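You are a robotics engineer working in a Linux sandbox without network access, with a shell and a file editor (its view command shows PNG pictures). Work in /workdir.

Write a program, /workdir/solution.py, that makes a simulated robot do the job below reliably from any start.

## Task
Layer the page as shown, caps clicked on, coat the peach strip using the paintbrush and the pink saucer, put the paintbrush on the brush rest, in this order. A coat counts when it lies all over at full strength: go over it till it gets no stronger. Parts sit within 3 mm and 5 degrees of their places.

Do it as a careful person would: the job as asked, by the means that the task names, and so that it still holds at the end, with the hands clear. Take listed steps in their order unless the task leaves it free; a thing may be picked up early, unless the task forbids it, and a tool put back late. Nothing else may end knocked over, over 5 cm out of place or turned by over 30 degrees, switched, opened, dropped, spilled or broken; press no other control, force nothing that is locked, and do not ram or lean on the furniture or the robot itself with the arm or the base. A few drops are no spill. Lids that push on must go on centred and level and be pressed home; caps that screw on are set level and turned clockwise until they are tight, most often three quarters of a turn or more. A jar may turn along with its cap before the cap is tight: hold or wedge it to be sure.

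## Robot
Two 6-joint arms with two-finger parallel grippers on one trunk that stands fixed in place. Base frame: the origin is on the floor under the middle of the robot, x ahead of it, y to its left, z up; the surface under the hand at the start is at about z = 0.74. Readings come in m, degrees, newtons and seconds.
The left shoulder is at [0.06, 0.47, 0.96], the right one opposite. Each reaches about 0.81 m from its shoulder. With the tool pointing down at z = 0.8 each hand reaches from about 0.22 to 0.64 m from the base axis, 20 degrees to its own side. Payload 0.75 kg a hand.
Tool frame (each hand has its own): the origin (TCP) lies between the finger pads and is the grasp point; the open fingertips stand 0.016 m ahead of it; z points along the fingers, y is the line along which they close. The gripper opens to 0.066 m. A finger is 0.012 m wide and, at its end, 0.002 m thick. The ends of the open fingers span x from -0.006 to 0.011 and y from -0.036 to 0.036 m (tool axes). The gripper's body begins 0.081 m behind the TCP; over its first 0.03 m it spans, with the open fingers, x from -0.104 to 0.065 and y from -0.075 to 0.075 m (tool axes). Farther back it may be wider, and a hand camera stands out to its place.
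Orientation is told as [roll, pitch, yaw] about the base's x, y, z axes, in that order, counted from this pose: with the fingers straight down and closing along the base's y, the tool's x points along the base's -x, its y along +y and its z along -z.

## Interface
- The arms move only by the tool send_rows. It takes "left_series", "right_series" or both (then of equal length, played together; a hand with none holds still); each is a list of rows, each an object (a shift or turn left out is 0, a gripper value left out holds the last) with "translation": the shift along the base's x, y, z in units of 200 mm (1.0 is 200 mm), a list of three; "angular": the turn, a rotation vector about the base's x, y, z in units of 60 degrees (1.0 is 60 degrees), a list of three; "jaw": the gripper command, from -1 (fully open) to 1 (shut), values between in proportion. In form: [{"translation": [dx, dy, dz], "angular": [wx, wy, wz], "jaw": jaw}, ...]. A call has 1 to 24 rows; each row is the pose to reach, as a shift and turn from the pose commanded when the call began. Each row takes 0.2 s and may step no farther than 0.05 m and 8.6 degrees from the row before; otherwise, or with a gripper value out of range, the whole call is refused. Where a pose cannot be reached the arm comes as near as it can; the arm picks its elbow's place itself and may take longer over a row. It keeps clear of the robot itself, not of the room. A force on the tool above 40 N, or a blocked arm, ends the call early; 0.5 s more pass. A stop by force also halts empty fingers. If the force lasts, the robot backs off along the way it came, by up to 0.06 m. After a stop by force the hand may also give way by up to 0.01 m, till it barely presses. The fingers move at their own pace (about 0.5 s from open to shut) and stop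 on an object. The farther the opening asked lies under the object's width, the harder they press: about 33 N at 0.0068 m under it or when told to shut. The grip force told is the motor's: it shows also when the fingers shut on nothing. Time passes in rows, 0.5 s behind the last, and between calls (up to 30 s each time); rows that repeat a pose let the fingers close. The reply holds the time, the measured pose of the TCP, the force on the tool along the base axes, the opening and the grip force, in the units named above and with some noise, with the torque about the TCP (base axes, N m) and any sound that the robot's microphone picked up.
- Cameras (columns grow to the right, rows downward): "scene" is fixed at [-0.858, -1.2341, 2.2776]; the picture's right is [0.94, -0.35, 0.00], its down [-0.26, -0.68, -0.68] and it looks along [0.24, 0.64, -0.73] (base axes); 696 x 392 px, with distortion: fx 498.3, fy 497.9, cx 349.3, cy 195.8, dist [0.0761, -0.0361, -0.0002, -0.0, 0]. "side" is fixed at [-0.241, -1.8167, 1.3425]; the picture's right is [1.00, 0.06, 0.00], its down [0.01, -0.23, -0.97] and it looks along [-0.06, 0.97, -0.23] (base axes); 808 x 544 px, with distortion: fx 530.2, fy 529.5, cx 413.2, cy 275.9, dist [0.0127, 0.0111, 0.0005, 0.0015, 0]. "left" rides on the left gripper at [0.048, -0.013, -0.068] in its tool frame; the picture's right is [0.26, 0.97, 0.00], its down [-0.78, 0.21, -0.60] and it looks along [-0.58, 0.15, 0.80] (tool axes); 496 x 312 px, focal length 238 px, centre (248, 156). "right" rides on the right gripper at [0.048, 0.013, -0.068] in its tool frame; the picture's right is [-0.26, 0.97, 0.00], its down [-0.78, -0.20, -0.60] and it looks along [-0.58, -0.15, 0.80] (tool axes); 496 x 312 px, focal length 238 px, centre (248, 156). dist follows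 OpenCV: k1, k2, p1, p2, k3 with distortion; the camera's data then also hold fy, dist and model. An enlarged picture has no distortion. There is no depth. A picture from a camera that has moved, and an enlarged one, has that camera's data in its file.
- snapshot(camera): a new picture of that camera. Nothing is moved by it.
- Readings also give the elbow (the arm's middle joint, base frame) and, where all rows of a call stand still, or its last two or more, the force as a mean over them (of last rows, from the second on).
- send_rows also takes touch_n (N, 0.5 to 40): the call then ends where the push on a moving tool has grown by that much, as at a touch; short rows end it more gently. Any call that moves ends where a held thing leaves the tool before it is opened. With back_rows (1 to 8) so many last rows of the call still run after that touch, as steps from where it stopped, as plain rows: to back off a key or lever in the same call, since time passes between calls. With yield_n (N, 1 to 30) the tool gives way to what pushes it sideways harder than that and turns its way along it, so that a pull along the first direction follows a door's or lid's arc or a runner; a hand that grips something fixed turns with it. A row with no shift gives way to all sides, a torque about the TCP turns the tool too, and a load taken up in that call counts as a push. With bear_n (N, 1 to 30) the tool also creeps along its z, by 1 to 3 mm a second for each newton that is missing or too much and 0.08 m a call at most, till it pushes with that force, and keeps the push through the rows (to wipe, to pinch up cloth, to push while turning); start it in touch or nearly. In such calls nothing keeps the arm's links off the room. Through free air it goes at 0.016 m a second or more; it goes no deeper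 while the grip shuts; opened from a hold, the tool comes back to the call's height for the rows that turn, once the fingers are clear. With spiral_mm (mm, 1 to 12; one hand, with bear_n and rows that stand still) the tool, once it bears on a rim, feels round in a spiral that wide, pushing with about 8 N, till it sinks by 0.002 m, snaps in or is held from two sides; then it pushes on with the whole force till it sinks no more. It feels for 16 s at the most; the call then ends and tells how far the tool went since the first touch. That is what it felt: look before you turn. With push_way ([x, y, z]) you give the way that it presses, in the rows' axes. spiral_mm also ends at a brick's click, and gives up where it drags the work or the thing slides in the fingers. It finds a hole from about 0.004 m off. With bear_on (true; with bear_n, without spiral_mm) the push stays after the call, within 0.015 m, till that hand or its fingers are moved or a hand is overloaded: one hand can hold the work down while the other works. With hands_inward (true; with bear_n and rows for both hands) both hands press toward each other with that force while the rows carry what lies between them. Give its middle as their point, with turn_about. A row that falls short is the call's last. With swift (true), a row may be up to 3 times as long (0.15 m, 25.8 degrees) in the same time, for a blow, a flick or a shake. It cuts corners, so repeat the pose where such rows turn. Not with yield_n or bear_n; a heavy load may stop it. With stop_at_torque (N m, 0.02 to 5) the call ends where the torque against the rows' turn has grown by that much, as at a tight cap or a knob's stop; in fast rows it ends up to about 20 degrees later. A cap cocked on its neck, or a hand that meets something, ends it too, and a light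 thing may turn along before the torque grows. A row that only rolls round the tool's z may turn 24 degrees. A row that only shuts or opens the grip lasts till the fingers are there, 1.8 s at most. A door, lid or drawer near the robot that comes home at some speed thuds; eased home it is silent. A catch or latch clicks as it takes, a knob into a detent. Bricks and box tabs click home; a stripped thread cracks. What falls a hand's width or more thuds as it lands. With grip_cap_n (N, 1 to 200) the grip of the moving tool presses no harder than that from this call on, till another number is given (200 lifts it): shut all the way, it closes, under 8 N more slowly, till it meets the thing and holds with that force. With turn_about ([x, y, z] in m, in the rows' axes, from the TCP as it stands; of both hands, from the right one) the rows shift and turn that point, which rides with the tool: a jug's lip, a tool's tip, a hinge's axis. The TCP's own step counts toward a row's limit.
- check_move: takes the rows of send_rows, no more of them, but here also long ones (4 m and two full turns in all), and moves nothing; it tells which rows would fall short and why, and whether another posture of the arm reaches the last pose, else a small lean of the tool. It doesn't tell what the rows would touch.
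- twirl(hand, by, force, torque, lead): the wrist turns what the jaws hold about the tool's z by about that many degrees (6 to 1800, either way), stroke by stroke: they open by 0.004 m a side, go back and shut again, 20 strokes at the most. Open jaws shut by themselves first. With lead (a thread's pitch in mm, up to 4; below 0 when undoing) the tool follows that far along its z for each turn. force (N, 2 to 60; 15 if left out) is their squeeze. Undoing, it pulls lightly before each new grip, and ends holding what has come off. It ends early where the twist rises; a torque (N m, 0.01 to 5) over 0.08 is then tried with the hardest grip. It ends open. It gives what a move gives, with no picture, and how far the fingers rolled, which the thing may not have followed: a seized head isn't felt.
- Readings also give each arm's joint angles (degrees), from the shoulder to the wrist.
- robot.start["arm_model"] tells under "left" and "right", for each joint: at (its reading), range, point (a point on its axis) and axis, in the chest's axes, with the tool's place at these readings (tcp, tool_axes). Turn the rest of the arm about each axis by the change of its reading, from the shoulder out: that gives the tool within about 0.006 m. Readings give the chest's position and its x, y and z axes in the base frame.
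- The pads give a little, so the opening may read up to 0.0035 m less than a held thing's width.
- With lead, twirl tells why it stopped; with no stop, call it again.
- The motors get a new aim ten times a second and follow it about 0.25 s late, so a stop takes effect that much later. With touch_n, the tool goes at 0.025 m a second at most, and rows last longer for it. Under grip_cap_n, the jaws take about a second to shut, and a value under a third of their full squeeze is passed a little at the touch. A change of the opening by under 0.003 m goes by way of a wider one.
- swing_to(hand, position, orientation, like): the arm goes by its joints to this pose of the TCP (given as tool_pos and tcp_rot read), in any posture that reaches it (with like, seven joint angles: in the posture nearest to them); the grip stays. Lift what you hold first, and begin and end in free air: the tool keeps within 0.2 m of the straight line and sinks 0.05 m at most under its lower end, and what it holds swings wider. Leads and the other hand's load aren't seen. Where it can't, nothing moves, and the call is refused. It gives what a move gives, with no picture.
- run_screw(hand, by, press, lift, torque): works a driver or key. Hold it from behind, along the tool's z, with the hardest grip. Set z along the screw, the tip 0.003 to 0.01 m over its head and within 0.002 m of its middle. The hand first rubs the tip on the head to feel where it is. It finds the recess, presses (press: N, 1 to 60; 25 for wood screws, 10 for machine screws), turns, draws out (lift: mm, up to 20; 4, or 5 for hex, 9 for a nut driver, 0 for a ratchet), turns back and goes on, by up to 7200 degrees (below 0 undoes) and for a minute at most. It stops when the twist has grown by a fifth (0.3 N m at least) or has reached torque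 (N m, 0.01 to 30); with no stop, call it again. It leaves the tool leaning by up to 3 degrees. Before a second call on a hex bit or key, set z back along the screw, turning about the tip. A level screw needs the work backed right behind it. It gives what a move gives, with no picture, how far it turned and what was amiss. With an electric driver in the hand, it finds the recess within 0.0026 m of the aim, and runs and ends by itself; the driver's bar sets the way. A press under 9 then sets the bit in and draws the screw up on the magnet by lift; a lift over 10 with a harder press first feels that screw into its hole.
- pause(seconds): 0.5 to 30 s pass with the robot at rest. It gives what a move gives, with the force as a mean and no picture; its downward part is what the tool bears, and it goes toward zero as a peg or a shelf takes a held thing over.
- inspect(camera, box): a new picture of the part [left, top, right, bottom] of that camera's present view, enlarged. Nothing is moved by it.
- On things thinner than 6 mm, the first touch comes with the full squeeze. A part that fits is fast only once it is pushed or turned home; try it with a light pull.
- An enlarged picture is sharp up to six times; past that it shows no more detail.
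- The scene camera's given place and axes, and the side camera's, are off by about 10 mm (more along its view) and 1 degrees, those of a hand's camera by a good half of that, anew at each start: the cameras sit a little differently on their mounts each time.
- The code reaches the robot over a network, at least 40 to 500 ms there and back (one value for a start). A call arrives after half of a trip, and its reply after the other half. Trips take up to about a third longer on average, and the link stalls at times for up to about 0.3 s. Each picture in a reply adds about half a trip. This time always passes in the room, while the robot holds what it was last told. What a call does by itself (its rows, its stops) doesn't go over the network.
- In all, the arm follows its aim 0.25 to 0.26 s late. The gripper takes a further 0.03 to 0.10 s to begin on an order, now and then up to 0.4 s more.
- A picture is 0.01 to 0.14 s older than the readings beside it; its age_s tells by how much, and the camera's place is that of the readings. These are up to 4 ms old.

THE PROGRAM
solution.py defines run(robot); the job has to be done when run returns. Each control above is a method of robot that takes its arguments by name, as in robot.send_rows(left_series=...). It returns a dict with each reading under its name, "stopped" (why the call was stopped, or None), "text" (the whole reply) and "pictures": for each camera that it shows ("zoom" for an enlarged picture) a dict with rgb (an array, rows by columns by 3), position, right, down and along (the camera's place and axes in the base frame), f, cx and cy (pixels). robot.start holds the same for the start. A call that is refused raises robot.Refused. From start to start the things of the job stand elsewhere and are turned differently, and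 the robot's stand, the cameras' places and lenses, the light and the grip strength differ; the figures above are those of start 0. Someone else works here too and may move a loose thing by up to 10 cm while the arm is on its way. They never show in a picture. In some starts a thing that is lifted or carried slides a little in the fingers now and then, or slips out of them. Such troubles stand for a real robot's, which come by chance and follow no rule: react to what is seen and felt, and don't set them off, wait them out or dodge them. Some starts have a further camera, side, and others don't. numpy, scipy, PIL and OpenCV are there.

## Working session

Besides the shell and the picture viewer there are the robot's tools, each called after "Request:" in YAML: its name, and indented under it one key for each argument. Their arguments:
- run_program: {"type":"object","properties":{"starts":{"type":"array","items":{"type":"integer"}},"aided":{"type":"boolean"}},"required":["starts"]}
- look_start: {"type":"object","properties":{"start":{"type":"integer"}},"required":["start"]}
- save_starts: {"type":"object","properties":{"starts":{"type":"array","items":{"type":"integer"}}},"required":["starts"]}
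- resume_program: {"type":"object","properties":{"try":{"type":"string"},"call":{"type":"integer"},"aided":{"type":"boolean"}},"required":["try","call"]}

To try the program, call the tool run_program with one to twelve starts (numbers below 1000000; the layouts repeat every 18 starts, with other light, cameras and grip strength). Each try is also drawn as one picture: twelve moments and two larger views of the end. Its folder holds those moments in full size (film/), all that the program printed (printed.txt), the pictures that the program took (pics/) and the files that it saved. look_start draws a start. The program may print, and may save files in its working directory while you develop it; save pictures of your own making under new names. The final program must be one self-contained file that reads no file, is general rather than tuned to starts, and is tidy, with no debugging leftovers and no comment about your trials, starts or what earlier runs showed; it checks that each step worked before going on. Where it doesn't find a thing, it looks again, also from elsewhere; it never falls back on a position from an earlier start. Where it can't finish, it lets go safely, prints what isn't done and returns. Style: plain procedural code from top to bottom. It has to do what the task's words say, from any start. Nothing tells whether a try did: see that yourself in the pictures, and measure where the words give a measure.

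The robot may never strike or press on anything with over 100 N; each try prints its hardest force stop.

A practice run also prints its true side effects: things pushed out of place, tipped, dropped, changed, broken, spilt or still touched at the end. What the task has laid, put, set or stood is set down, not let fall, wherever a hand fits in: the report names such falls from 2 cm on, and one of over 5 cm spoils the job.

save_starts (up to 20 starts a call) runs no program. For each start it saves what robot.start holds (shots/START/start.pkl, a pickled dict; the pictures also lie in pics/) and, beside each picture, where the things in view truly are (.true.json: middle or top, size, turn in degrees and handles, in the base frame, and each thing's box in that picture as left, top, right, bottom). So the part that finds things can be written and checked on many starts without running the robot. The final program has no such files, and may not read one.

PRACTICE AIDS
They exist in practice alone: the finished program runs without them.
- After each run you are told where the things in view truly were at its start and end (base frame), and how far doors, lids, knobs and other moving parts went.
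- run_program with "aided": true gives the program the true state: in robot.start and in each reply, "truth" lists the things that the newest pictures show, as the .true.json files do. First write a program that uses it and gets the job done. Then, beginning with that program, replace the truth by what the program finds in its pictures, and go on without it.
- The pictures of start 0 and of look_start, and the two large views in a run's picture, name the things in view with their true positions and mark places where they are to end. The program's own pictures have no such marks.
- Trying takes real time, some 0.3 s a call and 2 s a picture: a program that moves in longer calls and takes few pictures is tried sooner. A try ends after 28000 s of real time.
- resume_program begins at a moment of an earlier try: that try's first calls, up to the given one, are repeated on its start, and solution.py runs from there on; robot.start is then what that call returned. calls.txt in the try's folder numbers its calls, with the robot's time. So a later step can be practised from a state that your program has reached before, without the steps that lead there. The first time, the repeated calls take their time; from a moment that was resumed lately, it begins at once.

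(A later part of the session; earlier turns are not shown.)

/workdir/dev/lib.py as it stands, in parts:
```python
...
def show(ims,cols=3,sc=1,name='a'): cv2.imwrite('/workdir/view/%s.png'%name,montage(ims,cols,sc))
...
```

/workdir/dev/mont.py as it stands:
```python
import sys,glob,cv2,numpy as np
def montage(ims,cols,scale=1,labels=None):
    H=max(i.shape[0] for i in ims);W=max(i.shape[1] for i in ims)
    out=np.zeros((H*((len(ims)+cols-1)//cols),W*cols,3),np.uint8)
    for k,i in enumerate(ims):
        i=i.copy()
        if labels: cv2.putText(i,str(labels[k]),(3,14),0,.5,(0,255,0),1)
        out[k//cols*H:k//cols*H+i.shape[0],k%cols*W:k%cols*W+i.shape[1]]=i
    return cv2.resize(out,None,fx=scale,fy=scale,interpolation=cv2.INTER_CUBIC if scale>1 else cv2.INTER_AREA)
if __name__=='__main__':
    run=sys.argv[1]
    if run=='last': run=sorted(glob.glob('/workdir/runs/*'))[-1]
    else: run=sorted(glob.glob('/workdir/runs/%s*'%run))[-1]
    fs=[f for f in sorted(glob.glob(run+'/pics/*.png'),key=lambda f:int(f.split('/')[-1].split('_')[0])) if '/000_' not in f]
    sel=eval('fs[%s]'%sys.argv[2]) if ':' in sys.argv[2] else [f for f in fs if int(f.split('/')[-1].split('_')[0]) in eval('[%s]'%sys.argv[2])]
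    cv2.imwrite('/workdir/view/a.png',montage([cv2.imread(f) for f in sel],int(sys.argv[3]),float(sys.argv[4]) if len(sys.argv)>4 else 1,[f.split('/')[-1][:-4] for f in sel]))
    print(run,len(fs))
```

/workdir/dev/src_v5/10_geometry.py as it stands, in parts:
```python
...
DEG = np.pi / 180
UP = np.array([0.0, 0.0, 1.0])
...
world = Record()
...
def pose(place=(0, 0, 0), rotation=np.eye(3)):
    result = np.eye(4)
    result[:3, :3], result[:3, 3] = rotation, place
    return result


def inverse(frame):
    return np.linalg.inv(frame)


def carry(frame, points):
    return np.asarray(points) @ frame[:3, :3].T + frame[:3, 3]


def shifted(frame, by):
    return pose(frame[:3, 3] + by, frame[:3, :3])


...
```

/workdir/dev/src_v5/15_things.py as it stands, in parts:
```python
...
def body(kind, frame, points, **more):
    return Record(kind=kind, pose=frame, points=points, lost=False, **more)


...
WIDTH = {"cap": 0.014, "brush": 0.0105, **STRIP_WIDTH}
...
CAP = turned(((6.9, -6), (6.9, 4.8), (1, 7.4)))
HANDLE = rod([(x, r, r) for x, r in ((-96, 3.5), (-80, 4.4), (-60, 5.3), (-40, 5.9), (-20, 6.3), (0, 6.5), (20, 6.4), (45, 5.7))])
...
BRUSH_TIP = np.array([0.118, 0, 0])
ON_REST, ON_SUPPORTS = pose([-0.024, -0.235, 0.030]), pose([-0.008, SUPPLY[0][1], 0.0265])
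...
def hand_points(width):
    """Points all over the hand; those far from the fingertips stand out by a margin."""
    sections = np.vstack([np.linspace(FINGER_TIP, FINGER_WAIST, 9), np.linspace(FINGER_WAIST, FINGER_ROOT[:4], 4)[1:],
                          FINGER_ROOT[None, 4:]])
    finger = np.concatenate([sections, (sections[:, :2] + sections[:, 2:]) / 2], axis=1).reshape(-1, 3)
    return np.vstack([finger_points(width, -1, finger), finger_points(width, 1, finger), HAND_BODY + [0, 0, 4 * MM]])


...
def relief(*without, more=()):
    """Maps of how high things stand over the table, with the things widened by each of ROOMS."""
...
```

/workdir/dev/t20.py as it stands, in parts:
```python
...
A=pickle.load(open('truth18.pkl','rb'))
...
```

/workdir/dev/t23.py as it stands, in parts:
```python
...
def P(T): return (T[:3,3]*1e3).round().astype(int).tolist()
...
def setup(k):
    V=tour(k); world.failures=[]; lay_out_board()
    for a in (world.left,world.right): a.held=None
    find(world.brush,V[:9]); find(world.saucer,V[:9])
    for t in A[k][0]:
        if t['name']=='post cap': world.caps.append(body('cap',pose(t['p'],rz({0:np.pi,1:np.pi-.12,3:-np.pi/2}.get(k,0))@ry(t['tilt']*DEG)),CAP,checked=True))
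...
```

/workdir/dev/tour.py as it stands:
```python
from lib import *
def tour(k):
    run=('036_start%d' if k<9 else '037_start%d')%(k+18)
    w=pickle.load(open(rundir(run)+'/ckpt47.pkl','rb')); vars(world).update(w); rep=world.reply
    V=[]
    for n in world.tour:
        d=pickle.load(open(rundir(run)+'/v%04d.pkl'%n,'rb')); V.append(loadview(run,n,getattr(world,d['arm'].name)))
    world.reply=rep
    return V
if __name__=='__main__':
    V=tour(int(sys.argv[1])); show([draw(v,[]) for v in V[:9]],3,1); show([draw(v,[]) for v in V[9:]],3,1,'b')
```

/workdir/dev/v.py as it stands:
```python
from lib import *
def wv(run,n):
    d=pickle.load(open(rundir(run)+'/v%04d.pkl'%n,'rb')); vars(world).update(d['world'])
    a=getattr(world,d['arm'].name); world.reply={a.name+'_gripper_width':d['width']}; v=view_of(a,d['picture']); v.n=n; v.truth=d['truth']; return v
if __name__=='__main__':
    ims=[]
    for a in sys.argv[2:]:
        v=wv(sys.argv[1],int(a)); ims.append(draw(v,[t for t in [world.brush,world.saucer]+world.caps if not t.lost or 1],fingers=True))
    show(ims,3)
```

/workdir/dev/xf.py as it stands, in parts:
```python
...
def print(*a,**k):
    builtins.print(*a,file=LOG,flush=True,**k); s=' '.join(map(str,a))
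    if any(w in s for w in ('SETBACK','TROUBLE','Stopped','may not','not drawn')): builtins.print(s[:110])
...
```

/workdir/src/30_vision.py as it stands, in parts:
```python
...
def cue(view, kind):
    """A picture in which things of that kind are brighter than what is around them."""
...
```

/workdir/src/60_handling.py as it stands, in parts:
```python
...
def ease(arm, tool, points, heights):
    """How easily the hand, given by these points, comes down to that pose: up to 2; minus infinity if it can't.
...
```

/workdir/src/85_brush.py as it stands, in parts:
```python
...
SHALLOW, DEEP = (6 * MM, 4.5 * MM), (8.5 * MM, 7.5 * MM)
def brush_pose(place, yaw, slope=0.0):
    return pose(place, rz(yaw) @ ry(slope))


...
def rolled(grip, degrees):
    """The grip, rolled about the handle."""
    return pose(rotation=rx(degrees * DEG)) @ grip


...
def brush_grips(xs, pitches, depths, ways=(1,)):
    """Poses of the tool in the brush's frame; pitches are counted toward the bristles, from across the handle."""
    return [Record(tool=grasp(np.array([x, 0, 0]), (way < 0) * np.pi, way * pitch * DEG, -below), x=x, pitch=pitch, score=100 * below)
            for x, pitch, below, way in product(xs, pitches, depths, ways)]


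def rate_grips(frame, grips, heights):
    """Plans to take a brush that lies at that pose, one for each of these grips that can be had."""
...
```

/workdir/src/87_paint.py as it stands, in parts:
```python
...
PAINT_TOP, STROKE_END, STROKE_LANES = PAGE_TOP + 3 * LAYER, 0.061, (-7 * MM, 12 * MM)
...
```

View /workdir/start0/pics/000_scene.png

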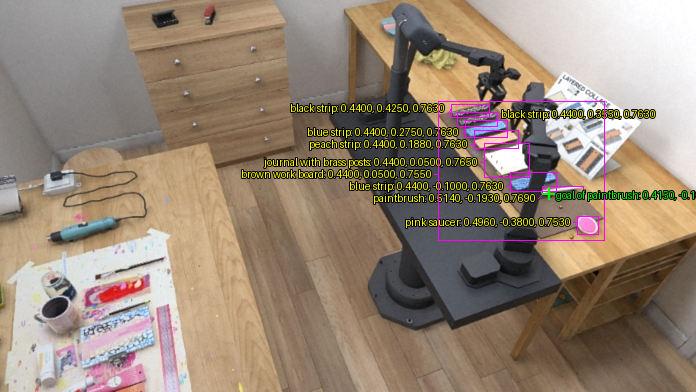

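```bash
cd /workdir/dev; cat t20.py | head -30; cat > t42.py <<'E'
from t23 import *
def aims(place,grip,yaws,slopes,heights,sink=0):
    hold=pose(-BRUSH_TIP)@grip; pts=np.vstack([hand_points(WIDTH["brush"]), carry(inverse(grip), HANDLE)])
    out={}
    for sl in slopes:
        e=[ease(world.right,brush_pose(place-sink*np.sin(sl*DEG)*UP,y*DEG,sl*DEG)@hold,pts,heights) for y in yaws]
        out[sl]=e
    return out
for k in range(18):
    setup(k); world.failures=[]
    world.strips=[]; world.caps=[body('cap',shifted(p.pose,.006*UP),CAP) for p in world.posts]
    s=world.saucer; H=relief(world.brush,s); print('==',k,A[k][1][:2],P(s.pose),'sh',P(pose(world.right.shoulder)))
    for x,p in ((-.017,38),(-.017,28),(-.076,38),(-.076,28)):
        line=''
        for roll in (-30,0,30):
            g=rolled(brush_grips((x,),(p,),DEEP[:1])[0].tool,roll)
            yaws=np.arange(-180,180,15)
            o=aims(s.pose[:3,3]+.003*UP,g,yaws,(80,70,60),H)
            line+=' | '+' '.join('%d:%.1f'%(yaws[np.argmax(e)],max(e)) if max(e)>-9 else '-' for e in o.values())
        print(x,p,line)
E
python3 t42.py
```

```text
from tour import *
A=pickle.load(open('truth18.pkl','rb'))
def tb(k):
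    T,J=A[k]; d={t['name']:t for t in T}; b=d['paintbrush']; h=d['paintbrush bristles']
    c=b['p']; p=np.array(h['pivot'])-J; x=(p-c)/norm(p-c); y=np.array(h['axis'],float); y-=x*(x@y); y/=norm(y)
    if np.cross(x,y)[2]<0: y=-y
    return pose(c,np.array([x,y,np.cross(x,y)]).T)
def ts(k): return [t for t in A[k][0] if t['name']=='pink saucer'][0]
if __name__=='__main__':
  for k in range(18):
    V=tour(k); lay_out_board(); B=tb(k); t0=time.time()
    P=likely_poses(V[:9],'handle',.19,.012,.024)
    print(k,'%.2f'%(time.time()-t0),'B',[(round(norm(p[:2,3]-B[:2,3])*1e3),round(wrap(heading(p)-heading(B),np.pi)/DEG)) for p in P],
     'S',[round(norm(p[:2,3]-ts(k)['p'][:2])*1e3) for p in likely_poses(V[:9],'paint',.056,.056,.018,2)],
     *[[(int(p[0,3]*1e3),int(p[1,3]*1e3),round(heading(p)/DEG)) for p in likely_poses(V,kind,.2,STRIP_WIDTH[kind],.025,2)] for kind in STRIP_WIDTH])
== 0 [0.44 0.05] [56, -430, 13] sh [-373, -521, 219]
-0.017 38  | -165:2.0 -180:2.0 -180:2.0 | -135:2.0 -135:2.0 -150:2.0 | -180:2.0 -180:2.0 -180:2.0
-0.017 28  | -165:2.0 -165:2.0 -180:2.0 | -135:2.0 -120:2.0 -135:2.0 | -180:2.0 -180:2.0 -180:2.0
-0.076 38  | -165:2.0 -180:2.0 -180:2.0 | -135:2.0 -150:2.0 -135:2.0 | -180:2.0 -180:2.0 -180:2.0
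-0.076 28  | -165:2.0 -180:2.0 -180:2.0 | -135:2.0 -135:2.0 -150:2.0 | -180:2.0 -180:2.0 -180:2.0
== 1 [0.49 0.  ] [85, -388, 16] sh [-425, -471, 218]
-0.017 38  | -165:2.0 -180:2.0 -180:2.0 | -135:2.0 -150:2.0 -150:2.0 | -180:2.0 -180:2.0 -180:2.0
-0.017 28  | -165:2.0 -180:2.0 -180:2.0 | -135:2.0 -135:2.0 -150:2.0 | -180:2.0 -180:2.0 -180:2.0
-0.076 38  | -180:2.0 -180:2.0 0:2.0 | -135:2.0 -150:2.0 -135:2.0 | -180:2.0 -180:2.0 -105:2.0
-0.076 28  | -165:2.0 -180:2.0 -180:2.0 | -135:2.0 -150:2.0 -150:2.0 | -180:2.0 -180:2.0 -180:2.0
== 2 [0.49 0.  ] [126, -378, 15] sh [-438, -471, 219]
-0.017 38  | -180:2.0 -180:2.0 30:2.0 | -150:2.0 -150:2.0 165:1.9 | -180:2.0 -180:2.0 -105:2.0
-0.017 28  | -165:2.0 -180:2.0 -180:2.0 | -135:2.0 -150:2.0 -135:2.0 | -180:2.0 -180:2.0 -165:2.0
-0.076 38  | -180:2.0 -180:2.0 30:2.0 | -150:2.0 -135:2.0 45:1.5 | -180:2.0 -105:2.0 -105:2.0
-0.076 28  | -180:2.0 -180:2.0 45:2.0 | -135:2.0 -150:2.0 -150:1.8 | -180:2.0 -180:2.0 -105:2.0
== 3 [0.54 0.05] [124, -349, 16] sh [-478, -520, 222]
-0.017 38  | -180:2.0 105:2.0 75:2.0 | -180:2.0 -180:1.9 - | -165:2.0 -105:2.0 -90:2.0
-0.017 28  | -165:2.0 -180:2.0 90:2.0 | -135:2.0 -180:2.0 -150:1.4 | -180:2.0 -150:2.0 -105:2.0
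-0.076 38  | -180:2.0 120:2.0 75:2.0 | -180:2.0 - - | -150:2.0 -90:2.0 -60:2.0
-0.076 28  | -165:2.0 105:2.0 75:2.0 | -135:2.0 -180:1.9 - | -165:2.0 -105:2.0 -90:2.0
== 4 [ 0.54 -0.05] [141, -327, 15] sh [-477, -418, 220]
-0.017 38  | -180:2.0 90:2.0 75:2.0 | -150:2.0 -150:1.9 - | -180:2.0 -120:2.0 -105:2.0
-0.017 28  | -165:2.0 -180:2.0 75:2.0 | -135:2.0 -150:2.0 -150:1.4 | -180:2.0 -165:2.0 -120:2.0
-0.076 38  | -180:2.0 105:2.0 60:2.0 | -150:2.0 - - | -165:2.0 -105:2.0 -75:2.0
-0.076 28  | -180:2.0 90:2.0 75:2.0 | -150:2.0 -150:1.8 - | -180:2.0 -120:2.0 -105:2.0
== 5 [0.49 0.1 ] [32, -435, 12] sh [-429, -571, 220]
-0.017 38  | -165:2.0 -180:2.0 -180:2.0 | -120:2.0 -135:2.0 -135:2.0 | -180:2.0 -180:2.0 -180:2.0
-0.017 28  | -165:2.0 -165:2.0 -180:2.0 | -135:2.0 -120:2.0 -135:2.0 | -180:2.0 -180:2.0 -180:2.0
-0.076 38  | -165:2.0 -180:2.0 -180:2.0 | -135:2.0 -135:2.0 -135:2.0 | -180:2.0 -180:2.0 -180:2.0
-0.076 28  | -165:2.0 -180:2.0 -180:2.0 | -135:2.0 -135:2.0 -135:2.0 | -180:2.0 -180:2.0 -180:2.0
== 6 [0.49 0.  ] [106, -290, 15] sh [-428, -466, 221]
-0.017 38  | -165:2.0 -180:2.0 30:2.0 | -135:2.0 -135:2.0 -135:2.0 | -180:2.0 -180:2.0 -105:2.0
-0.017 28  | -165:2.0 -165:2.0 -180:2.0 | -120:2.0 -135:2.0 -135:2.0 | -180:2.0 -180:2.0 -165:2.0
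-0.076 38  | -180:2.0 -180:2.0 30:2.0 | -180:2.0 -135:2.0 45:1.8 | -180:2.0 -105:2.0 -105:2.0
-0.076 28  | -165:2.0 -180:2.0 45:2.0 | -135:2.0 -180:2.0 -135:1.9 | -180:2.0 -165:2.0 -105:2.0
== 7 [0.44 0.  ] [96, -257, 15] sh [-386, -469, 220]
-0.017 38  | -165:2.0 -165:2.0 -165:2.0 | -120:2.0 -180:2.0 -180:2.0 | -180:2.0 -180:2.0 -165:2.0
-0.017 28  | -165:2.0 -165:2.0 -165:2.0 | -120:2.0 -120:2.0 -180:2.0 | -180:2.0 -180:2.0 -180:2.0
-0.076 38  | -165:2.0 -165:2.0 30:2.0 | -180:2.0 -180:2.0 -105:2.0 | -180:2.0 -165:2.0 -90:2.0
-0.076 28  | -165:2.0 -165:2.0 -165:2.0 | -120:2.0 -180:2.0 -180:2.0 | -180:2.0 -180:2.0 -150:2.0
== 8 [0.44 0.05] [83, -364, 15] sh [-381, -521, 221]
-0.017 38  | -165:2.0 -180:2.0 -180:2.0 | -120:2.0 -180:2.0 -135:2.0 | -180:2.0 -180:2.0 -180:2.0
-0.017 28  | -165:2.0 -165:2.0 -180:2.0 | -120:2.0 -120:2.0 -180:2.0 | -180:2.0 -180:2.0 -180:2.0
-0.076 38  | -165:2.0 -180:2.0 -165:2.0 | -135:2.0 -135:2.0 -135:2.0 | -180:2.0 -180:2.0 -165:2.0
-0.076 28  | -165:2.0 -180:2.0 -180:2.0 | -135:2.0 -135:2.0 -135:2.0 | -180:2.0 -180:2.0 -180:2.0
== 9 [0.44 0.1 ] [103, -358, 15] sh [-382, -573, 217]
-0.017 38  | -165:2.0 -165:2.0 -165:2.0 | -120:2.0 -180:2.0 -180:2.0 | -180:2.0 -180:2.0 -165:2.0
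-0.017 28  | -150:2.0 -165:2.0 -180:2.0 | -120:2.0 -120:2.0 -180:2.0 | -180:2.0 -180:2.0 -180:2.0
-0.076 38  | -165:2.0 -165:2.0 30:2.0 | -180:2.0 -180:2.0 -75:2.0 | -180:2.0 -165:2.0 -90:2.0
-0.076 28  | -165:2.0 -165:2.0 -165:2.0 | -120:2.0 -180:2.0 -180:2.0 | -180:2.0 -180:2.0 -150:2.0
== 10 [0.49 0.1 ] [-50, -511, 6] sh [-436, -568, 221]
-0.017 38  | -165:2.0 -180:2.0 -180:2.0 | -135:2.0 -135:2.0 -150:2.0 | -180:2.0 -180:2.0 -180:2.0
-0.017 28  | -180:2.0 -180:2.0 -180:2.0 | -135:2.0 -135:2.0 -135:2.0 | -180:2.0 -180:2.0 -180:2.0
-0.076 38  | -180:2.0 -180:2.0 -180:2.0 | -135:2.0 -150:2.0 -135:2.0 | -180:2.0 -180:2.0 -180:2.0
-0.076 28  | -180:2.0 -180:2.0 -180:2.0 | -135:2.0 -135:2.0 -150:2.0 | -180:2.0 -180:2.0 -180:2.0
== 11 [0.49 0.05] [-25, -367, 15] sh [-432, -517, 220]
-0.017 38  | -165:2.0 -165:2.0 -180:2.0 | -120:2.0 -135:2.0 -180:2.0 | -180:2.0 -180:2.0 -180:2.0
-0.017 28  | -165:2.0 -165:2.0 -180:2.0 | -120:2.0 -120:2.0 -120:2.0 | -180:2.0 -180:2.0 -180:2.0
-0.076 38  | -165:2.0 -180:2.0 -165:2.0 | -135:2.0 -180:2.0 -180:2.0 | -180:2.0 -180:2.0 -180:2.0
-0.076 28  | -165:2.0 -165:2.0 -180:2.0 | -120:2.0 -120:2.0 -180:2.0 | -180:2.0 -180:2.0 -180:2.0
== 12 [0.49 0.  ] [135, -353, 15] sh [-441, -469, 220]
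-0.017 38  | -180:2.0 -180:2.0 45:2.0 | -150:2.0 -150:2.0 -150:1.6 | -180:2.0 -165:2.0 -105:2.0
-0.017 28  | -165:2.0 -180:2.0 -180:2.0 | -135:2.0 -150:2.0 -135:2.0 | -180:2.0 -180:2.0 -105:2.0
-0.076 38  | -180:2.0 75:2.0 30:2.0 | -150:2.0 165:1.9 - | -180:2.0 -105:2.0 -105:2.0
-0.076 28  | -180:2.0 -180:2.0 45:2.0 | -135:2.0 -150:2.0 - | -180:2.0 -165:2.0 -105:2.0
== 13 [0.54 0.15] [33, -352, 15] sh [-481, -622, 220]
-0.017 38  | -165:2.0 -165:2.0 60:2.0 | -180:2.0 -180:2.0 -180:1.7 | -180:2.0 -150:2.0 -90:2.0
-0.017 28  | -150:2.0 -165:2.0 -165:2.0 | -180:2.0 -180:2.0 -180:2.0 | -180:2.0 -165:2.0 -135:2.0
-0.076 38  | -165:2.0 90:2.0 45:2.0 | -180:2.0 -180:2.0 - | -165:2.0 -90:2.0 -90:2.0
-0.076 28  | -150:2.0 -165:2.0 60:2.0 | -180:2.0 -180:2.0 -165:1.6 | -180:2.0 -150:2.0 -90:2.0
== 14 [0.44 0.15] [68, -389, 16] sh [-381, -619, 220]
-0.017 38  | -150:2.0 -165:2.0 -165:2.0 | -120:2.0 -180:2.0 -180:2.0 | -180:2.0 -180:2.0 -180:2.0
-0.017 28  | -150:2.0 -150:2.0 -165:2.0 | -120:2.0 -120:2.0 -180:2.0 | -180:2.0 -180:2.0 -180:2.0
-0.076 38  | -165:2.0 -165:2.0 -165:2.0 | -180:2.0 -180:2.0 -120:2.0 | -180:2.0 -180:2.0 -90:2.0
-0.076 28  | -150:2.0 -165:2.0 -165:2.0 | -180:2.0 -180:2.0 -180:2.0 | -180:2.0 -180:2.0 -165:2.0
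== 15 [ 0.44 -0.05] [94, -376, 16] sh [-384, -421, 216]
-0.017 38  | -180:2.0 -180:2.0 -180:2.0 | -135:2.0 -150:2.0 -150:2.0 | -180:2.0 -180:2.0 -180:2.0
-0.017 28  | -180:2.0 -180:2.0 -180:2.0 | -135:2.0 -135:2.0 -150:2.0 | -180:2.0 -180:2.0 -180:2.0
-0.076 38  | -180:2.0 -180:2.0 -180:2.0 | -150:2.0 -150:2.0 -150:2.0 | -180:2.0 -180:2.0 -180:2.0
-0.076 28  | -180:2.0 -180:2.0 -180:2.0 | -135:2.0 -150:2.0 -150:2.0 | -180:2.0 -180:2.0 -180:2.0
== 16 [0.49 0.05] [10, -441, 11] sh [-438, -520, 221]
-0.017 38  | -165:2.0 -180:2.0 -180:2.0 | -135:2.0 -150:2.0 -150:2.0 | -180:2.0 -180:2.0 -180:2.0
-0.017 28  | -180:2.0 -180:2.0 -180:2.0 | -135:2.0 -135:2.0 -150:2.0 | -180:2.0 -180:2.0 -180:2.0
-0.076 38  | -180:2.0 -180:2.0 -180:2.0 | -135:2.0 -150:2.0 -135:2.0 | -180:2.0 -180:2.0 -180:2.0
-0.076 28  | -180:2.0 -180:2.0 -180:2.0 | -135:2.0 -135:2.0 -150:2.0 | -180:2.0 -180:2.0 -180:2.0
== 17 [ 0.44 -0.05] [68, -362, 15] sh [-376, -420, 220]
-0.017 38  | -165:2.0 -180:2.0 -180:2.0 | -135:2.0 -135:2.0 -150:2.0 | -180:2.0 -180:2.0 -180:2.0
-0.017 28  | -180:2.0 -180:2.0 -180:2.0 | -135:2.0 -135:2.0 -135:2.0 | -180:2.0 -180:2.0 -180:2.0
-0.076 38  | -180:2.0 -180:2.0 -180:2.0 | -135:2.0 -150:2.0 -135:2.0 | -180:2.0 -180:2.0 -180:2.0
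-0.076 28  | -180:2.0 -180:2.0 -180:2.0 | -135:2.0 -135:2.0 -150:2.0 | -180:2.0 -180:2.0 -180:2.0
```

```bash
cd /workdir/dev; cat > t43.py <<'E'
from t23 import *
from t42f import aims
for k in (0,1,3,4,10,13,14,15):
    setup(k); world.failures=[]
    world.strips=[]; world.caps=[body('cap',shifted(p.pose,.006*UP),CAP) for p in world.posts]
    s=world.saucer; H=relief(world.brush,s); print('==',k,A[k][1][:2],'sh',P(pose(world.right.shoulder)))
    for x,p in ((-.017,45),(-.017,38),(-.017,28),(-.076,45),(-.076,38),(-.076,28)):
        line=''
        for roll in (-30,0,30):
            g=rolled(brush_grips((x,),(p,),DEEP[:1])[0].tool,roll)
            yaws=np.arange(0,131,10)
            o=aims(np.array([STROKE_END,0,PAINT_TOP]),g,yaws,(45,35,30,25,20),H,.011)
            line+=' | '+' '.join('%3d:%.1f'%(yaws[np.argmax(e)],max(e)) if max(e)>-9 else '   -   ' for e in o.values())
        take=rate_grips(ON_REST,brush_grips((x,),(p,),DEEP),H)
        print(x,p,'%.1f'%(take[0].score if take else -9),line)
E
sed -n '1,9p' t42.py > t42f.py; python3 t43.py; grep -n "SHOWN\|STROKE\|shades\|TAKE right brush\|SETBACK" ../runs/059_start13/log.txt ../runs/059_start3/log.txt | cut -d: -f3- | cut -c1-120 | head -70
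```

```text
[48] TAKE right brush [ -58 -210   29] tilt 5 yaw 141 pitch -13 w 0.03 score 1.47
[136] SETBACK something has slipped from the fingers
[254] SETBACK a cap doesn't click on its post
[288] SETBACK the cap sits badly in the fingers
[387] SETBACK a cap doesn't click on its post
[472] SETBACK a cap doesn't click on its post
[657] TAKE right brush [   1 -495    7] tilt 1 yaw -14 pitch 43 w 0.03 score 2.69
[670] SHOWN loaded False grip [-82   0   9] pitch 43.3 roll 0 w 0.007
[672]   shades 104/102 106/103 110/103 104/104 103/100 102/100
[680] SHOWN loaded False grip [-82   0   9] pitch 40.9 roll 0 w 0.0066
[682]   shades 104/101 107/103 110/103 104/104 103/100 102/100
[690] SHOWN loaded True grip [-81   0  10] pitch 35.9 roll 0 w 0.0066
[691] STROKE 0.0005 [None, (70, 25, 1.6)]
[691] SETBACK the paintbrush has shifted in the fingers
[703] TAKE right brush [   2 -494    7] tilt 1 yaw -16 pitch 43 w 0.03 score 2.69
[714] SHOWN loaded True grip [-85   0   9] pitch 42.8 roll 0 w 0.0067
[716]   shades 105/101 107/103 110/103 104/105 103/101 102/100
[724] SHOWN loaded True grip [-84   0   9] pitch 40.9 roll 0 w 0.0067
[725] STROKE 0.0 [None, (70, 30, 1.8)]
[725] SETBACK the paintbrush has shifted in the fingers
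[737] TAKE right brush [   1 -494    7] tilt 1 yaw -17 pitch 43 w 0.03 score 2.69
[749] SHOWN loaded True grip [-83   0   9] pitch 42.7 roll 0 w 0.007
[751]   shades 104/101 107/103 110/103 104/104 103/100 102/100
[759] SHOWN loaded True grip [-82   0  10] pitch 40.8 roll 0 w 0.0069
[760] STROKE 0.0 [None, (70, 30, 1.8)]
[760] SETBACK the paintbrush has shifted in the fingers
[771] TAKE right brush [   0 -494    7] tilt 1 yaw -18 pitch 43 w 0.03 score 2.69
[783] SHOWN loaded True grip [-83   0   7] pitch 45.0 roll 0 w 0.0067
[785]   shades 105/101 107/103 110/103 104/104 103/100 102/100
[793] SHOWN loaded True grip [-82   0   8] pitch 40.9 roll 0 w 0.0065
[794] STROKE 0.0 [None, (70, 30, 1.8)]
[794] SETBACK the paintbrush has shifted in the fingers
[805] TAKE right brush [  -2 -492    7] tilt 1 yaw -19 pitch 43 w 0.03 score 2.69
[816] SHOWN loaded True grip [-84   0  10] pitch 44.2 roll 0 w 0.0067
[818]   shades 105/102 107/103 110/103 104/104 103/100 102/100
[826] SHOWN loaded True grip [-83   0  10] pitch 40.6 roll 0 w 0.0067
[827] STROKE 0.0 [None, (70, 30, 1.8)]
[827] SETBACK the paintbrush has shifted in the fingers
[838] TAKE right brush [  -3 -491    7] tilt 1 yaw -20 pitch 43 w 0.03 score 2.69
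[850] SHOWN loaded True grip [-83   0   9] pitch 42.7 roll 0 w 0.007
[852]   shades 104/102 107/103 110/103 104/104 103/100 102/100
[860] SHOWN loaded True grip [-82   0  10] pitch 37.2 roll 0 w 0.0069
[861] STROKE 0.0 [None, (60, 30, 1.6)]
[861] SETBACK the paintbrush has shifted in the fingers
[872] TAKE right brush [  -7 -492    7] tilt 1 yaw -21 pitch 43 w 0.03 score 2.69
[884] SHOWN loaded True grip [-84   0   9] pitch 42.6 roll 0 w 0.007
[886]   shades 104/102 107/103 110/103 104/104 103/100 102/100
[894] SHOWN loaded True grip [-84   0  10] pitch 39.8 roll 0 w 0.0067
[895] STROKE 0.0 [None, (70, 30, 1.7)]
[895] SETBACK the paintbrush has shifted in the fingers
[907] TAKE right brush [ -10 -492    7] tilt 1 yaw -22 pitch 43 w 0.03 score 2.69
[919] SHOWN loaded True grip [-84   0   9] pitch 42.9 roll 0 w 0.007
[921]   shades 104/101 107/103 110/103 104/104 103/100 102/100
[929] SHOWN loaded True grip [-84   0   9] pitch 40.0 roll 0 w 0.0069
[930] STROKE 0.0 [None, (70, 30, 1.8)]
[930] SETBACK the paintbrush has shifted in the fingers
[49] TAKE right brush [ -23 -237   16] tilt 1 yaw -36 pitch -1 w 0.03 score 2.13
[285] SETBACK a cap doesn't click on its post
[396] SETBACK a cap doesn't click on its post
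[438] SETBACK a cap doesn't click on its post
[458] SETBACK the cap has moved
[543] SETBACK a cap doesn't click on its post
[732] TAKE right brush [  19 -477    7] tilt 1 yaw -14 pitch 43 w 0.03 score 3.02
[744] SHOWN loaded False grip [-83   4   7] pitch 45.3 roll -30 w 0.0067
[746]   shades 105/105 104/105 107/105 101/104 101/100 103/103
[754] SHOWN loaded False grip [-82   5   8] pitch 41.3 roll -30 w 0.0067
[756]   shades 105/105 104/105 107/105 101/104 101/100 103/103
[765] SHOWN loaded False grip [-82   5   9] pitch 37.6 roll -30 w 0.0067
[767]   shades 104/105 104/105 107/105 101/104 101/99 103/103
[776] SHOWN loaded False grip [-81   5   9] pitch 32.5 roll -30 w 0.0067Traceback (most recent call last):
  File "/workdir/dev/t43.py", line 2, in <module>
    from t42f import aims
  File "/workdir/dev/t42f.py", line 9
    for k in range(18):
                       ^
IndentationError: expected an indented block after 'for' statement on line 9
```

```bash
cd /workdir/dev; sed -n '1,8p' t42.py > t42f.py; python3 t43.py
```

```text
== 0 [0.44 0.05] sh [-373, -521, 219]
-0.017 45 2.9  |  70:2.0  40:2.0  30:2.0  30:2.0  20:2.0 |    -     30:2.0  20:2.0  10:2.0  10:2.0 |   0:2.0   0:2.0   0:2.0   0:2.0  50:2.0
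-0.017 38 2.8  | 100:1.9  50:2.0  40:2.0  30:2.0  30:2.0 |    -     50:1.9  30:2.0  20:2.0  10:2.0 |   0:1.9   0:2.0   0:2.0   0:2.0  40:2.0
-0.017 28 2.7  | 110:1.7  70:2.0  60:2.0  50:2.0  40:2.0 |    -       -     50:1.7  30:2.0  20:2.0 |   0:1.7   0:2.0   0:2.0   0:2.0   0:2.0
-0.076 45 -9.0  |  50:2.0  30:2.0  20:2.0  20:2.0  20:2.0 |  50:1.9  10:2.0  10:2.0   0:2.0   0:2.0 |   0:2.0   0:2.0   0:2.0   0:2.0   0:2.0
-0.076 38 2.8  |  70:2.0  40:2.0  30:2.0  20:2.0  20:2.0 |    -     20:2.0  10:2.0  10:2.0   0:2.0 |   0:2.0   0:2.0   0:2.0   0:2.0  40:2.0
-0.076 28 2.8  | 100:2.0  50:2.0  40:2.0  30:2.0  30:2.0 |    -     50:2.0  20:2.0  10:2.0  10:2.0 |   0:2.0   0:2.0   0:2.0   0:2.0   0:2.0
== 1 [0.49 0.  ] sh [-425, -471, 218]
-0.017 45 2.8  |  70:2.0  30:2.0  30:2.0  20:2.0  20:2.0 |    -     20:2.0  10:2.0   0:2.0   0:2.0 |   0:2.0   0:2.0   0:2.0  30:2.0  40:2.0
-0.017 38 2.7  |  90:1.9  50:2.0  30:2.0  30:2.0  20:2.0 |    -     40:1.9  20:2.0  10:2.0   0:2.0 |   0:1.9   0:2.0   0:2.0   0:2.0  30:2.0
-0.017 28 2.6  | 110:1.8  70:2.0  50:2.0  40:2.0  30:2.0 |    -       -     40:1.8  30:2.0  10:2.0 |   0:1.6   0:2.0   0:2.0   0:2.0   0:2.0
-0.076 45 2.9  |  40:2.0  20:2.0  20:2.0  10:2.0  10:2.0 |  40:1.9  10:2.0   0:2.0   0:2.0   0:2.0 |   0:2.0   0:2.0   0:2.0  40:2.0  50:2.0
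-0.076 38 2.8  |  60:2.0  30:2.0  20:2.0  20:2.0  10:2.0 |    -     20:2.0  10:2.0   0:2.0   0:2.0 |   0:2.0   0:2.0   0:2.0   0:2.0  40:2.0
-0.076 28 2.6  |  90:2.0  40:2.0  30:2.0  30:2.0  20:2.0 |    -     40:2.0  20:2.0  10:2.0   0:2.0 |   0:2.0   0:2.0   0:2.0   0:2.0  10:2.0
== 3 [0.54 0.05] sh [-478, -520, 222]
-0.017 45 2.9  |    -     70:1.7  60:2.0  40:2.0  40:2.0 |    -       -     40:1.5  40:2.0  20:2.0 |    -     20:1.7  10:2.0   0:2.0   0:2.0
-0.017 38 2.8  |    -       -     70:1.8  60:2.0  50:2.0 |    -       -       -     40:1.5  40:2.0 |    -       -     20:1.8  10:2.0   0:2.0
-0.017 28 2.8  |    -       -       -     80:1.7  70:2.0 |    -       -       -       -       -    |    -       -       -     10:1.7  10:2.0
-0.076 45 2.9  |    -     50:2.0  40:2.0  30:2.0  20:2.0 |    -     40:1.8  30:2.0  20:2.0  10:2.0 |    -     10:2.0   0:2.0   0:2.0   0:2.0
-0.076 38 2.8  |    -     70:2.0  50:2.0  40:2.0  30:2.0 |    -       -     40:1.9  20:2.0  20:2.0 |    -     20:2.0   0:2.0   0:2.0   0:2.0
-0.076 28 2.8  |    -     80:1.5  70:2.0  50:2.0  40:2.0 |    -       -       -     40:1.8  30:2.0 |    -     10:1.5  10:2.0   0:2.0   0:2.0
== 4 [ 0.54 -0.05] sh [-477, -418, 220]
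-0.017 45 2.7  |  70:2.0  30:2.0  20:2.0  10:2.0  10:2.0 |    -     20:2.0   0:2.0   0:2.0   0:2.0 |   0:2.0   0:2.0   0:2.0  20:2.0  40:2.0
-0.017 38 2.4  |  80:1.9  40:2.0  30:2.0  20:2.0  20:2.0 |    -     40:1.9  20:2.0   0:2.0   0:2.0 |   0:1.8   0:2.0   0:2.0   0:2.0  20:2.0
-0.017 28 2.5  | 100:1.7  60:2.0  50:2.0  40:2.0  30:2.0 |    -       -     40:1.7  20:2.0  10:2.0 |    -      0:2.0   0:2.0   0:2.0   0:2.0
-0.076 45 2.8  |  40:2.0  20:2.0  10:2.0  10:2.0   0:2.0 |  40:1.9   0:2.0   0:2.0   0:2.0   0:2.0 |   0:2.0   0:2.0   0:2.0  30:2.0  40:2.0
-0.076 38 2.6  |  60:2.0  30:2.0  20:2.0  10:2.0  10:2.0 |    -     10:2.0   0:2.0   0:2.0   0:2.0 |   0:2.0   0:2.0   0:2.0   0:2.0  30:2.0
-0.076 28 2.4  |  80:1.9  40:2.0  30:2.0  20:2.0  20:2.0 |    -     40:1.9  10:2.0   0:2.0   0:2.0 |   0:1.9   0:2.0   0:2.0   0:2.0   0:2.0
== 10 [0.49 0.1 ] sh [-436, -568, 221]
-0.017 45 2.9  |    -     70:1.5  70:2.0  50:2.0  40:2.0 |    -       -       -     50:2.0  30:2.0 |    -     20:1.5  30:2.0  10:2.0  10:2.0
-0.017 38 2.9  |    -       -     80:1.6  70:2.0  50:2.0 |    -       -       -       -     50:1.9 |    -       -     20:1.7  20:2.0  10:2.0
-0.017 28 2.9  |    -       -       -     80:1.5  80:1.9 |    -       -       -       -       -    |    -       -       -     20:1.5  20:1.9
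-0.076 45 2.9  |    -     60:2.0  40:2.0  40:2.0  30:2.0 |    -     50:1.7  30:2.0  20:2.0  20:2.0 |    -     20:2.0  10:2.0   0:2.0   0:2.0
-0.076 38 2.9  |    -     70:1.9  50:2.0  40:2.0  40:2.0 |    -       -     50:1.8  30:2.0  20:2.0 |    -     20:1.9  10:2.0   0:2.0   0:2.0
-0.076 28 2.9  |    -       -     80:1.9  60:2.0  50:2.0 |    -       -       -     50:1.7  40:2.0 |    -       -     20:1.9  10:2.0   0:2.0
== 13 [0.54 0.15] sh [-481, -622, 220]
-0.017 45 2.9  |    -       -       -       -       -    |    -       -       -       -       -    |    -       -       -       -       -   
-0.017 38 2.9  |    -       -       -       -       -    |    -       -       -       -       -    |    -       -       -       -       -   
-0.017 28 2.9  |    -       -       -       -       -    |    -       -       -       -       -    |    -       -       -       -       -   
-0.076 45 2.9  |    -       -       -     70:2.0  50:2.0 |    -       -       -     50:1.5  50:2.0 |    -       -       -     30:2.0  20:2.0
-0.076 38 2.9  |    -       -       -     70:1.6  60:2.0 |    -       -       -       -     50:1.5 |    -       -       -     30:1.6  30:2.0
-0.076 28 2.9  |    -       -       -       -       -    |    -       -       -       -       -    |    -       -       -       -       -   
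== 14 [0.44 0.15] sh [-381, -619, 220]
-0.017 45 2.9  |    -       -     80:1.9  60:2.0  50:2.0 |    -       -       -     50:1.9  40:2.0 |    -       -     30:1.9  20:2.0  20:2.0
-0.017 38 2.9  |    -       -     80:1.5  80:2.0  60:2.0 |    -       -       -       -     50:1.8 |    -       -     30:1.5  30:2.0  20:2.0
-0.017 28 2.9  |    -       -       -       -     80:1.8 |    -       -       -       -       -    |    -       -       -       -     20:1.8
-0.076 45 2.8  |    -     70:2.0  50:2.0  40:2.0  40:2.0 |    -     50:1.6  40:2.0  30:2.0  20:2.0 |    -     30:2.0  10:2.0  10:2.0  10:2.0
-0.076 38 2.9  |    -     80:1.8  60:2.0  50:2.0  40:2.0 |    -       -     50:1.7  40:2.0  30:2.0 |    -     30:1.8  20:2.0  10:2.0  10:2.0
-0.076 28 2.9  |    -       -     80:1.8  70:2.0  50:2.0 |    -       -       -     50:1.5  50:2.0 |    -       -     30:1.8  20:2.0  10:2.0
== 15 [ 0.44 -0.05] sh [-384, -421, 216]
-0.017 45 2.8  |  30:2.0  10:2.0  10:2.0   0:2.0   0:2.0 |   0:2.0   0:2.0   0:2.0   0:2.0   0:2.0 |   0:2.0   0:2.0  20:2.0  40:2.0  50:2.0
-0.017 38 2.7  |  40:2.0  20:2.0  10:2.0  10:2.0   0:2.0 |  30:2.0   0:2.0   0:2.0   0:2.0   0:2.0 |   0:2.0   0:2.0   0:2.0  20:2.0  30:2.0
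-0.017 28 2.4  |  60:2.0  30:2.0  20:2.0  20:2.0  10:2.0 |    -     10:2.0   0:2.0   0:2.0   0:2.0 |   0:2.0   0:2.0   0:2.0   0:2.0  10:2.0
-0.076 45 2.5  |  20:2.0  10:2.0   0:2.0   0:2.0   0:2.0 |   0:2.0   0:2.0   0:2.0   0:2.0   0:2.0 |   0:2.0   0:2.0  30:2.0  40:2.0  50:2.0
-0.076 38 2.8  |  30:2.0  10:2.0  10:2.0   0:2.0   0:2.0 |  10:2.0   0:2.0   0:2.0   0:2.0   0:2.0 |   0:2.0   0:2.0   0:2.0  30:2.0  40:2.0
-0.076 28 2.5  |  40:2.0  20:2.0  10:2.0  10:2.0  10:2.0 |  50:2.0   0:2.0   0:2.0   0:2.0   0:2.0 |   0:2.0   0:2.0   0:2.0   0:2.0  20:2.0
```

```bash
cd /workdir/dev; cat > t44.py <<'E'
from v import *
import lib
ims=[]
for a in sys.argv[1:]:
    r,n=a.split(':'); v=wv(r,int(n)); arm=world.right; b=world.brush
    T={t['name']:t for t in v.truth}; 
    print(a,P if 0 else '', (arm.grip[:3,3]*1e3).round(), b.pose[:3,3].round(3), T.get('paintbrush',{}).get('centre'))
    ims.append(cv2.resize(v.rgb[...,::-1].clip(0,255).astype(np.uint8),(620,390)))
    c=cue(v,'bristles'); ims.append(cv2.resize(cv2.cvtColor((c*1.5+100).clip(0,255).astype(np.uint8),cv2.COLOR_GRAY2BGR),(620,390)))
show(ims,2)
E
python3 t44.py 059_start1:519 059_start1:529 059_start3:831; grep -n -A3 "^\[52[0-9]\]\|^\[83[01]\]" ../runs/059_start1/log.txt | head -20; grep "^\[8[23][0-9]\]" ../runs/059_start3/log.txt
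```

```text
059_start1:519  [-78.  -0.  10.] [-0.019 -0.234  0.031] [0.421, -0.145, 0.851]
059_start1:529  [-79.   0.   9.] [ 0.125 -0.472  0.074] [0.424, -0.146, 0.856]
059_start3:831  [-76.   7.  12.] [ 0.075 -0.464  0.081] [0.473, -0.094, 0.857]
296:[520] T shown pivot [  13 -115   70] bend 0.1 slope 25 pitch 38.4 roll -3 err [-0.7 -0.1 -2.2]
297:[521]   shades 105/101 108/104 112/104 106/105 104/102 104/100
298-  [523] sight right False [0. 0. 0. 0. 0. 0.] left [0. 0. 0. 0. 0. 0.]
299:[523]   loc dip saucer [ 0.1 -0.3  0.  -0.1  0.1  0. ] 76 1.00 True
300-  [528] sight left True [ 1.8  0.4 -0.4  0.1 -0.2 -0.2] left [ 1.8  0.4 -0.4  0.1 -0.2 -0.2]
301:[529] SHOWN loaded False grip [-101    0   11] pitch 31.1 roll 0 w 0.007
302-[530] T shown pivot [  20 -114   85] bend 0.1 slope 19 pitch 31.1 roll -11 err [-19.5  -6.7   7.6]
303-[531]   shades 105/101 107/104 112/104 106/106 105/102 104/100
304-  [533] sight right False [0. 0. 0. 0. 0. 0.] left [0. 0. 0. 0. 0. 0.]
[820] SHOWN loaded False grip [-76   7  12] pitch 0.8 roll -30 w 0.0067
[821] T shown pivot [  20 -113   94] bend 0.1 slope 16 pitch 1.0 roll -28 err [-1.2  0.5  0.1]
[822]   shades 104/104 105/105 108/105 101/104 102/100 103/103
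[824]   loc dip saucer [-0.3 -0.1 -0.  -0.1  0.  -0. ] 75 1.00 True
[831] SHOWN loaded False grip [-30   0  10] pitch -8.2 roll 0 w 0.0067
[832] T shown pivot [  20 -113   92] bend 0.1 slope 15 pitch -9.2 roll -28 err [ 38.9  14.1 -12.7]
[833]   shades 104/104 105/105 107/105 102/104 102/100 103/103
[835]   loc dip saucer [ 0.   0.1 -0.  -0.1 -0.   0. ] 77 1.00 True
[835] TROUBLE the saucer is out of the brush's reach
[835] STEP withdraw [] t=1416
[836]   settle 1.2 mm 0
```

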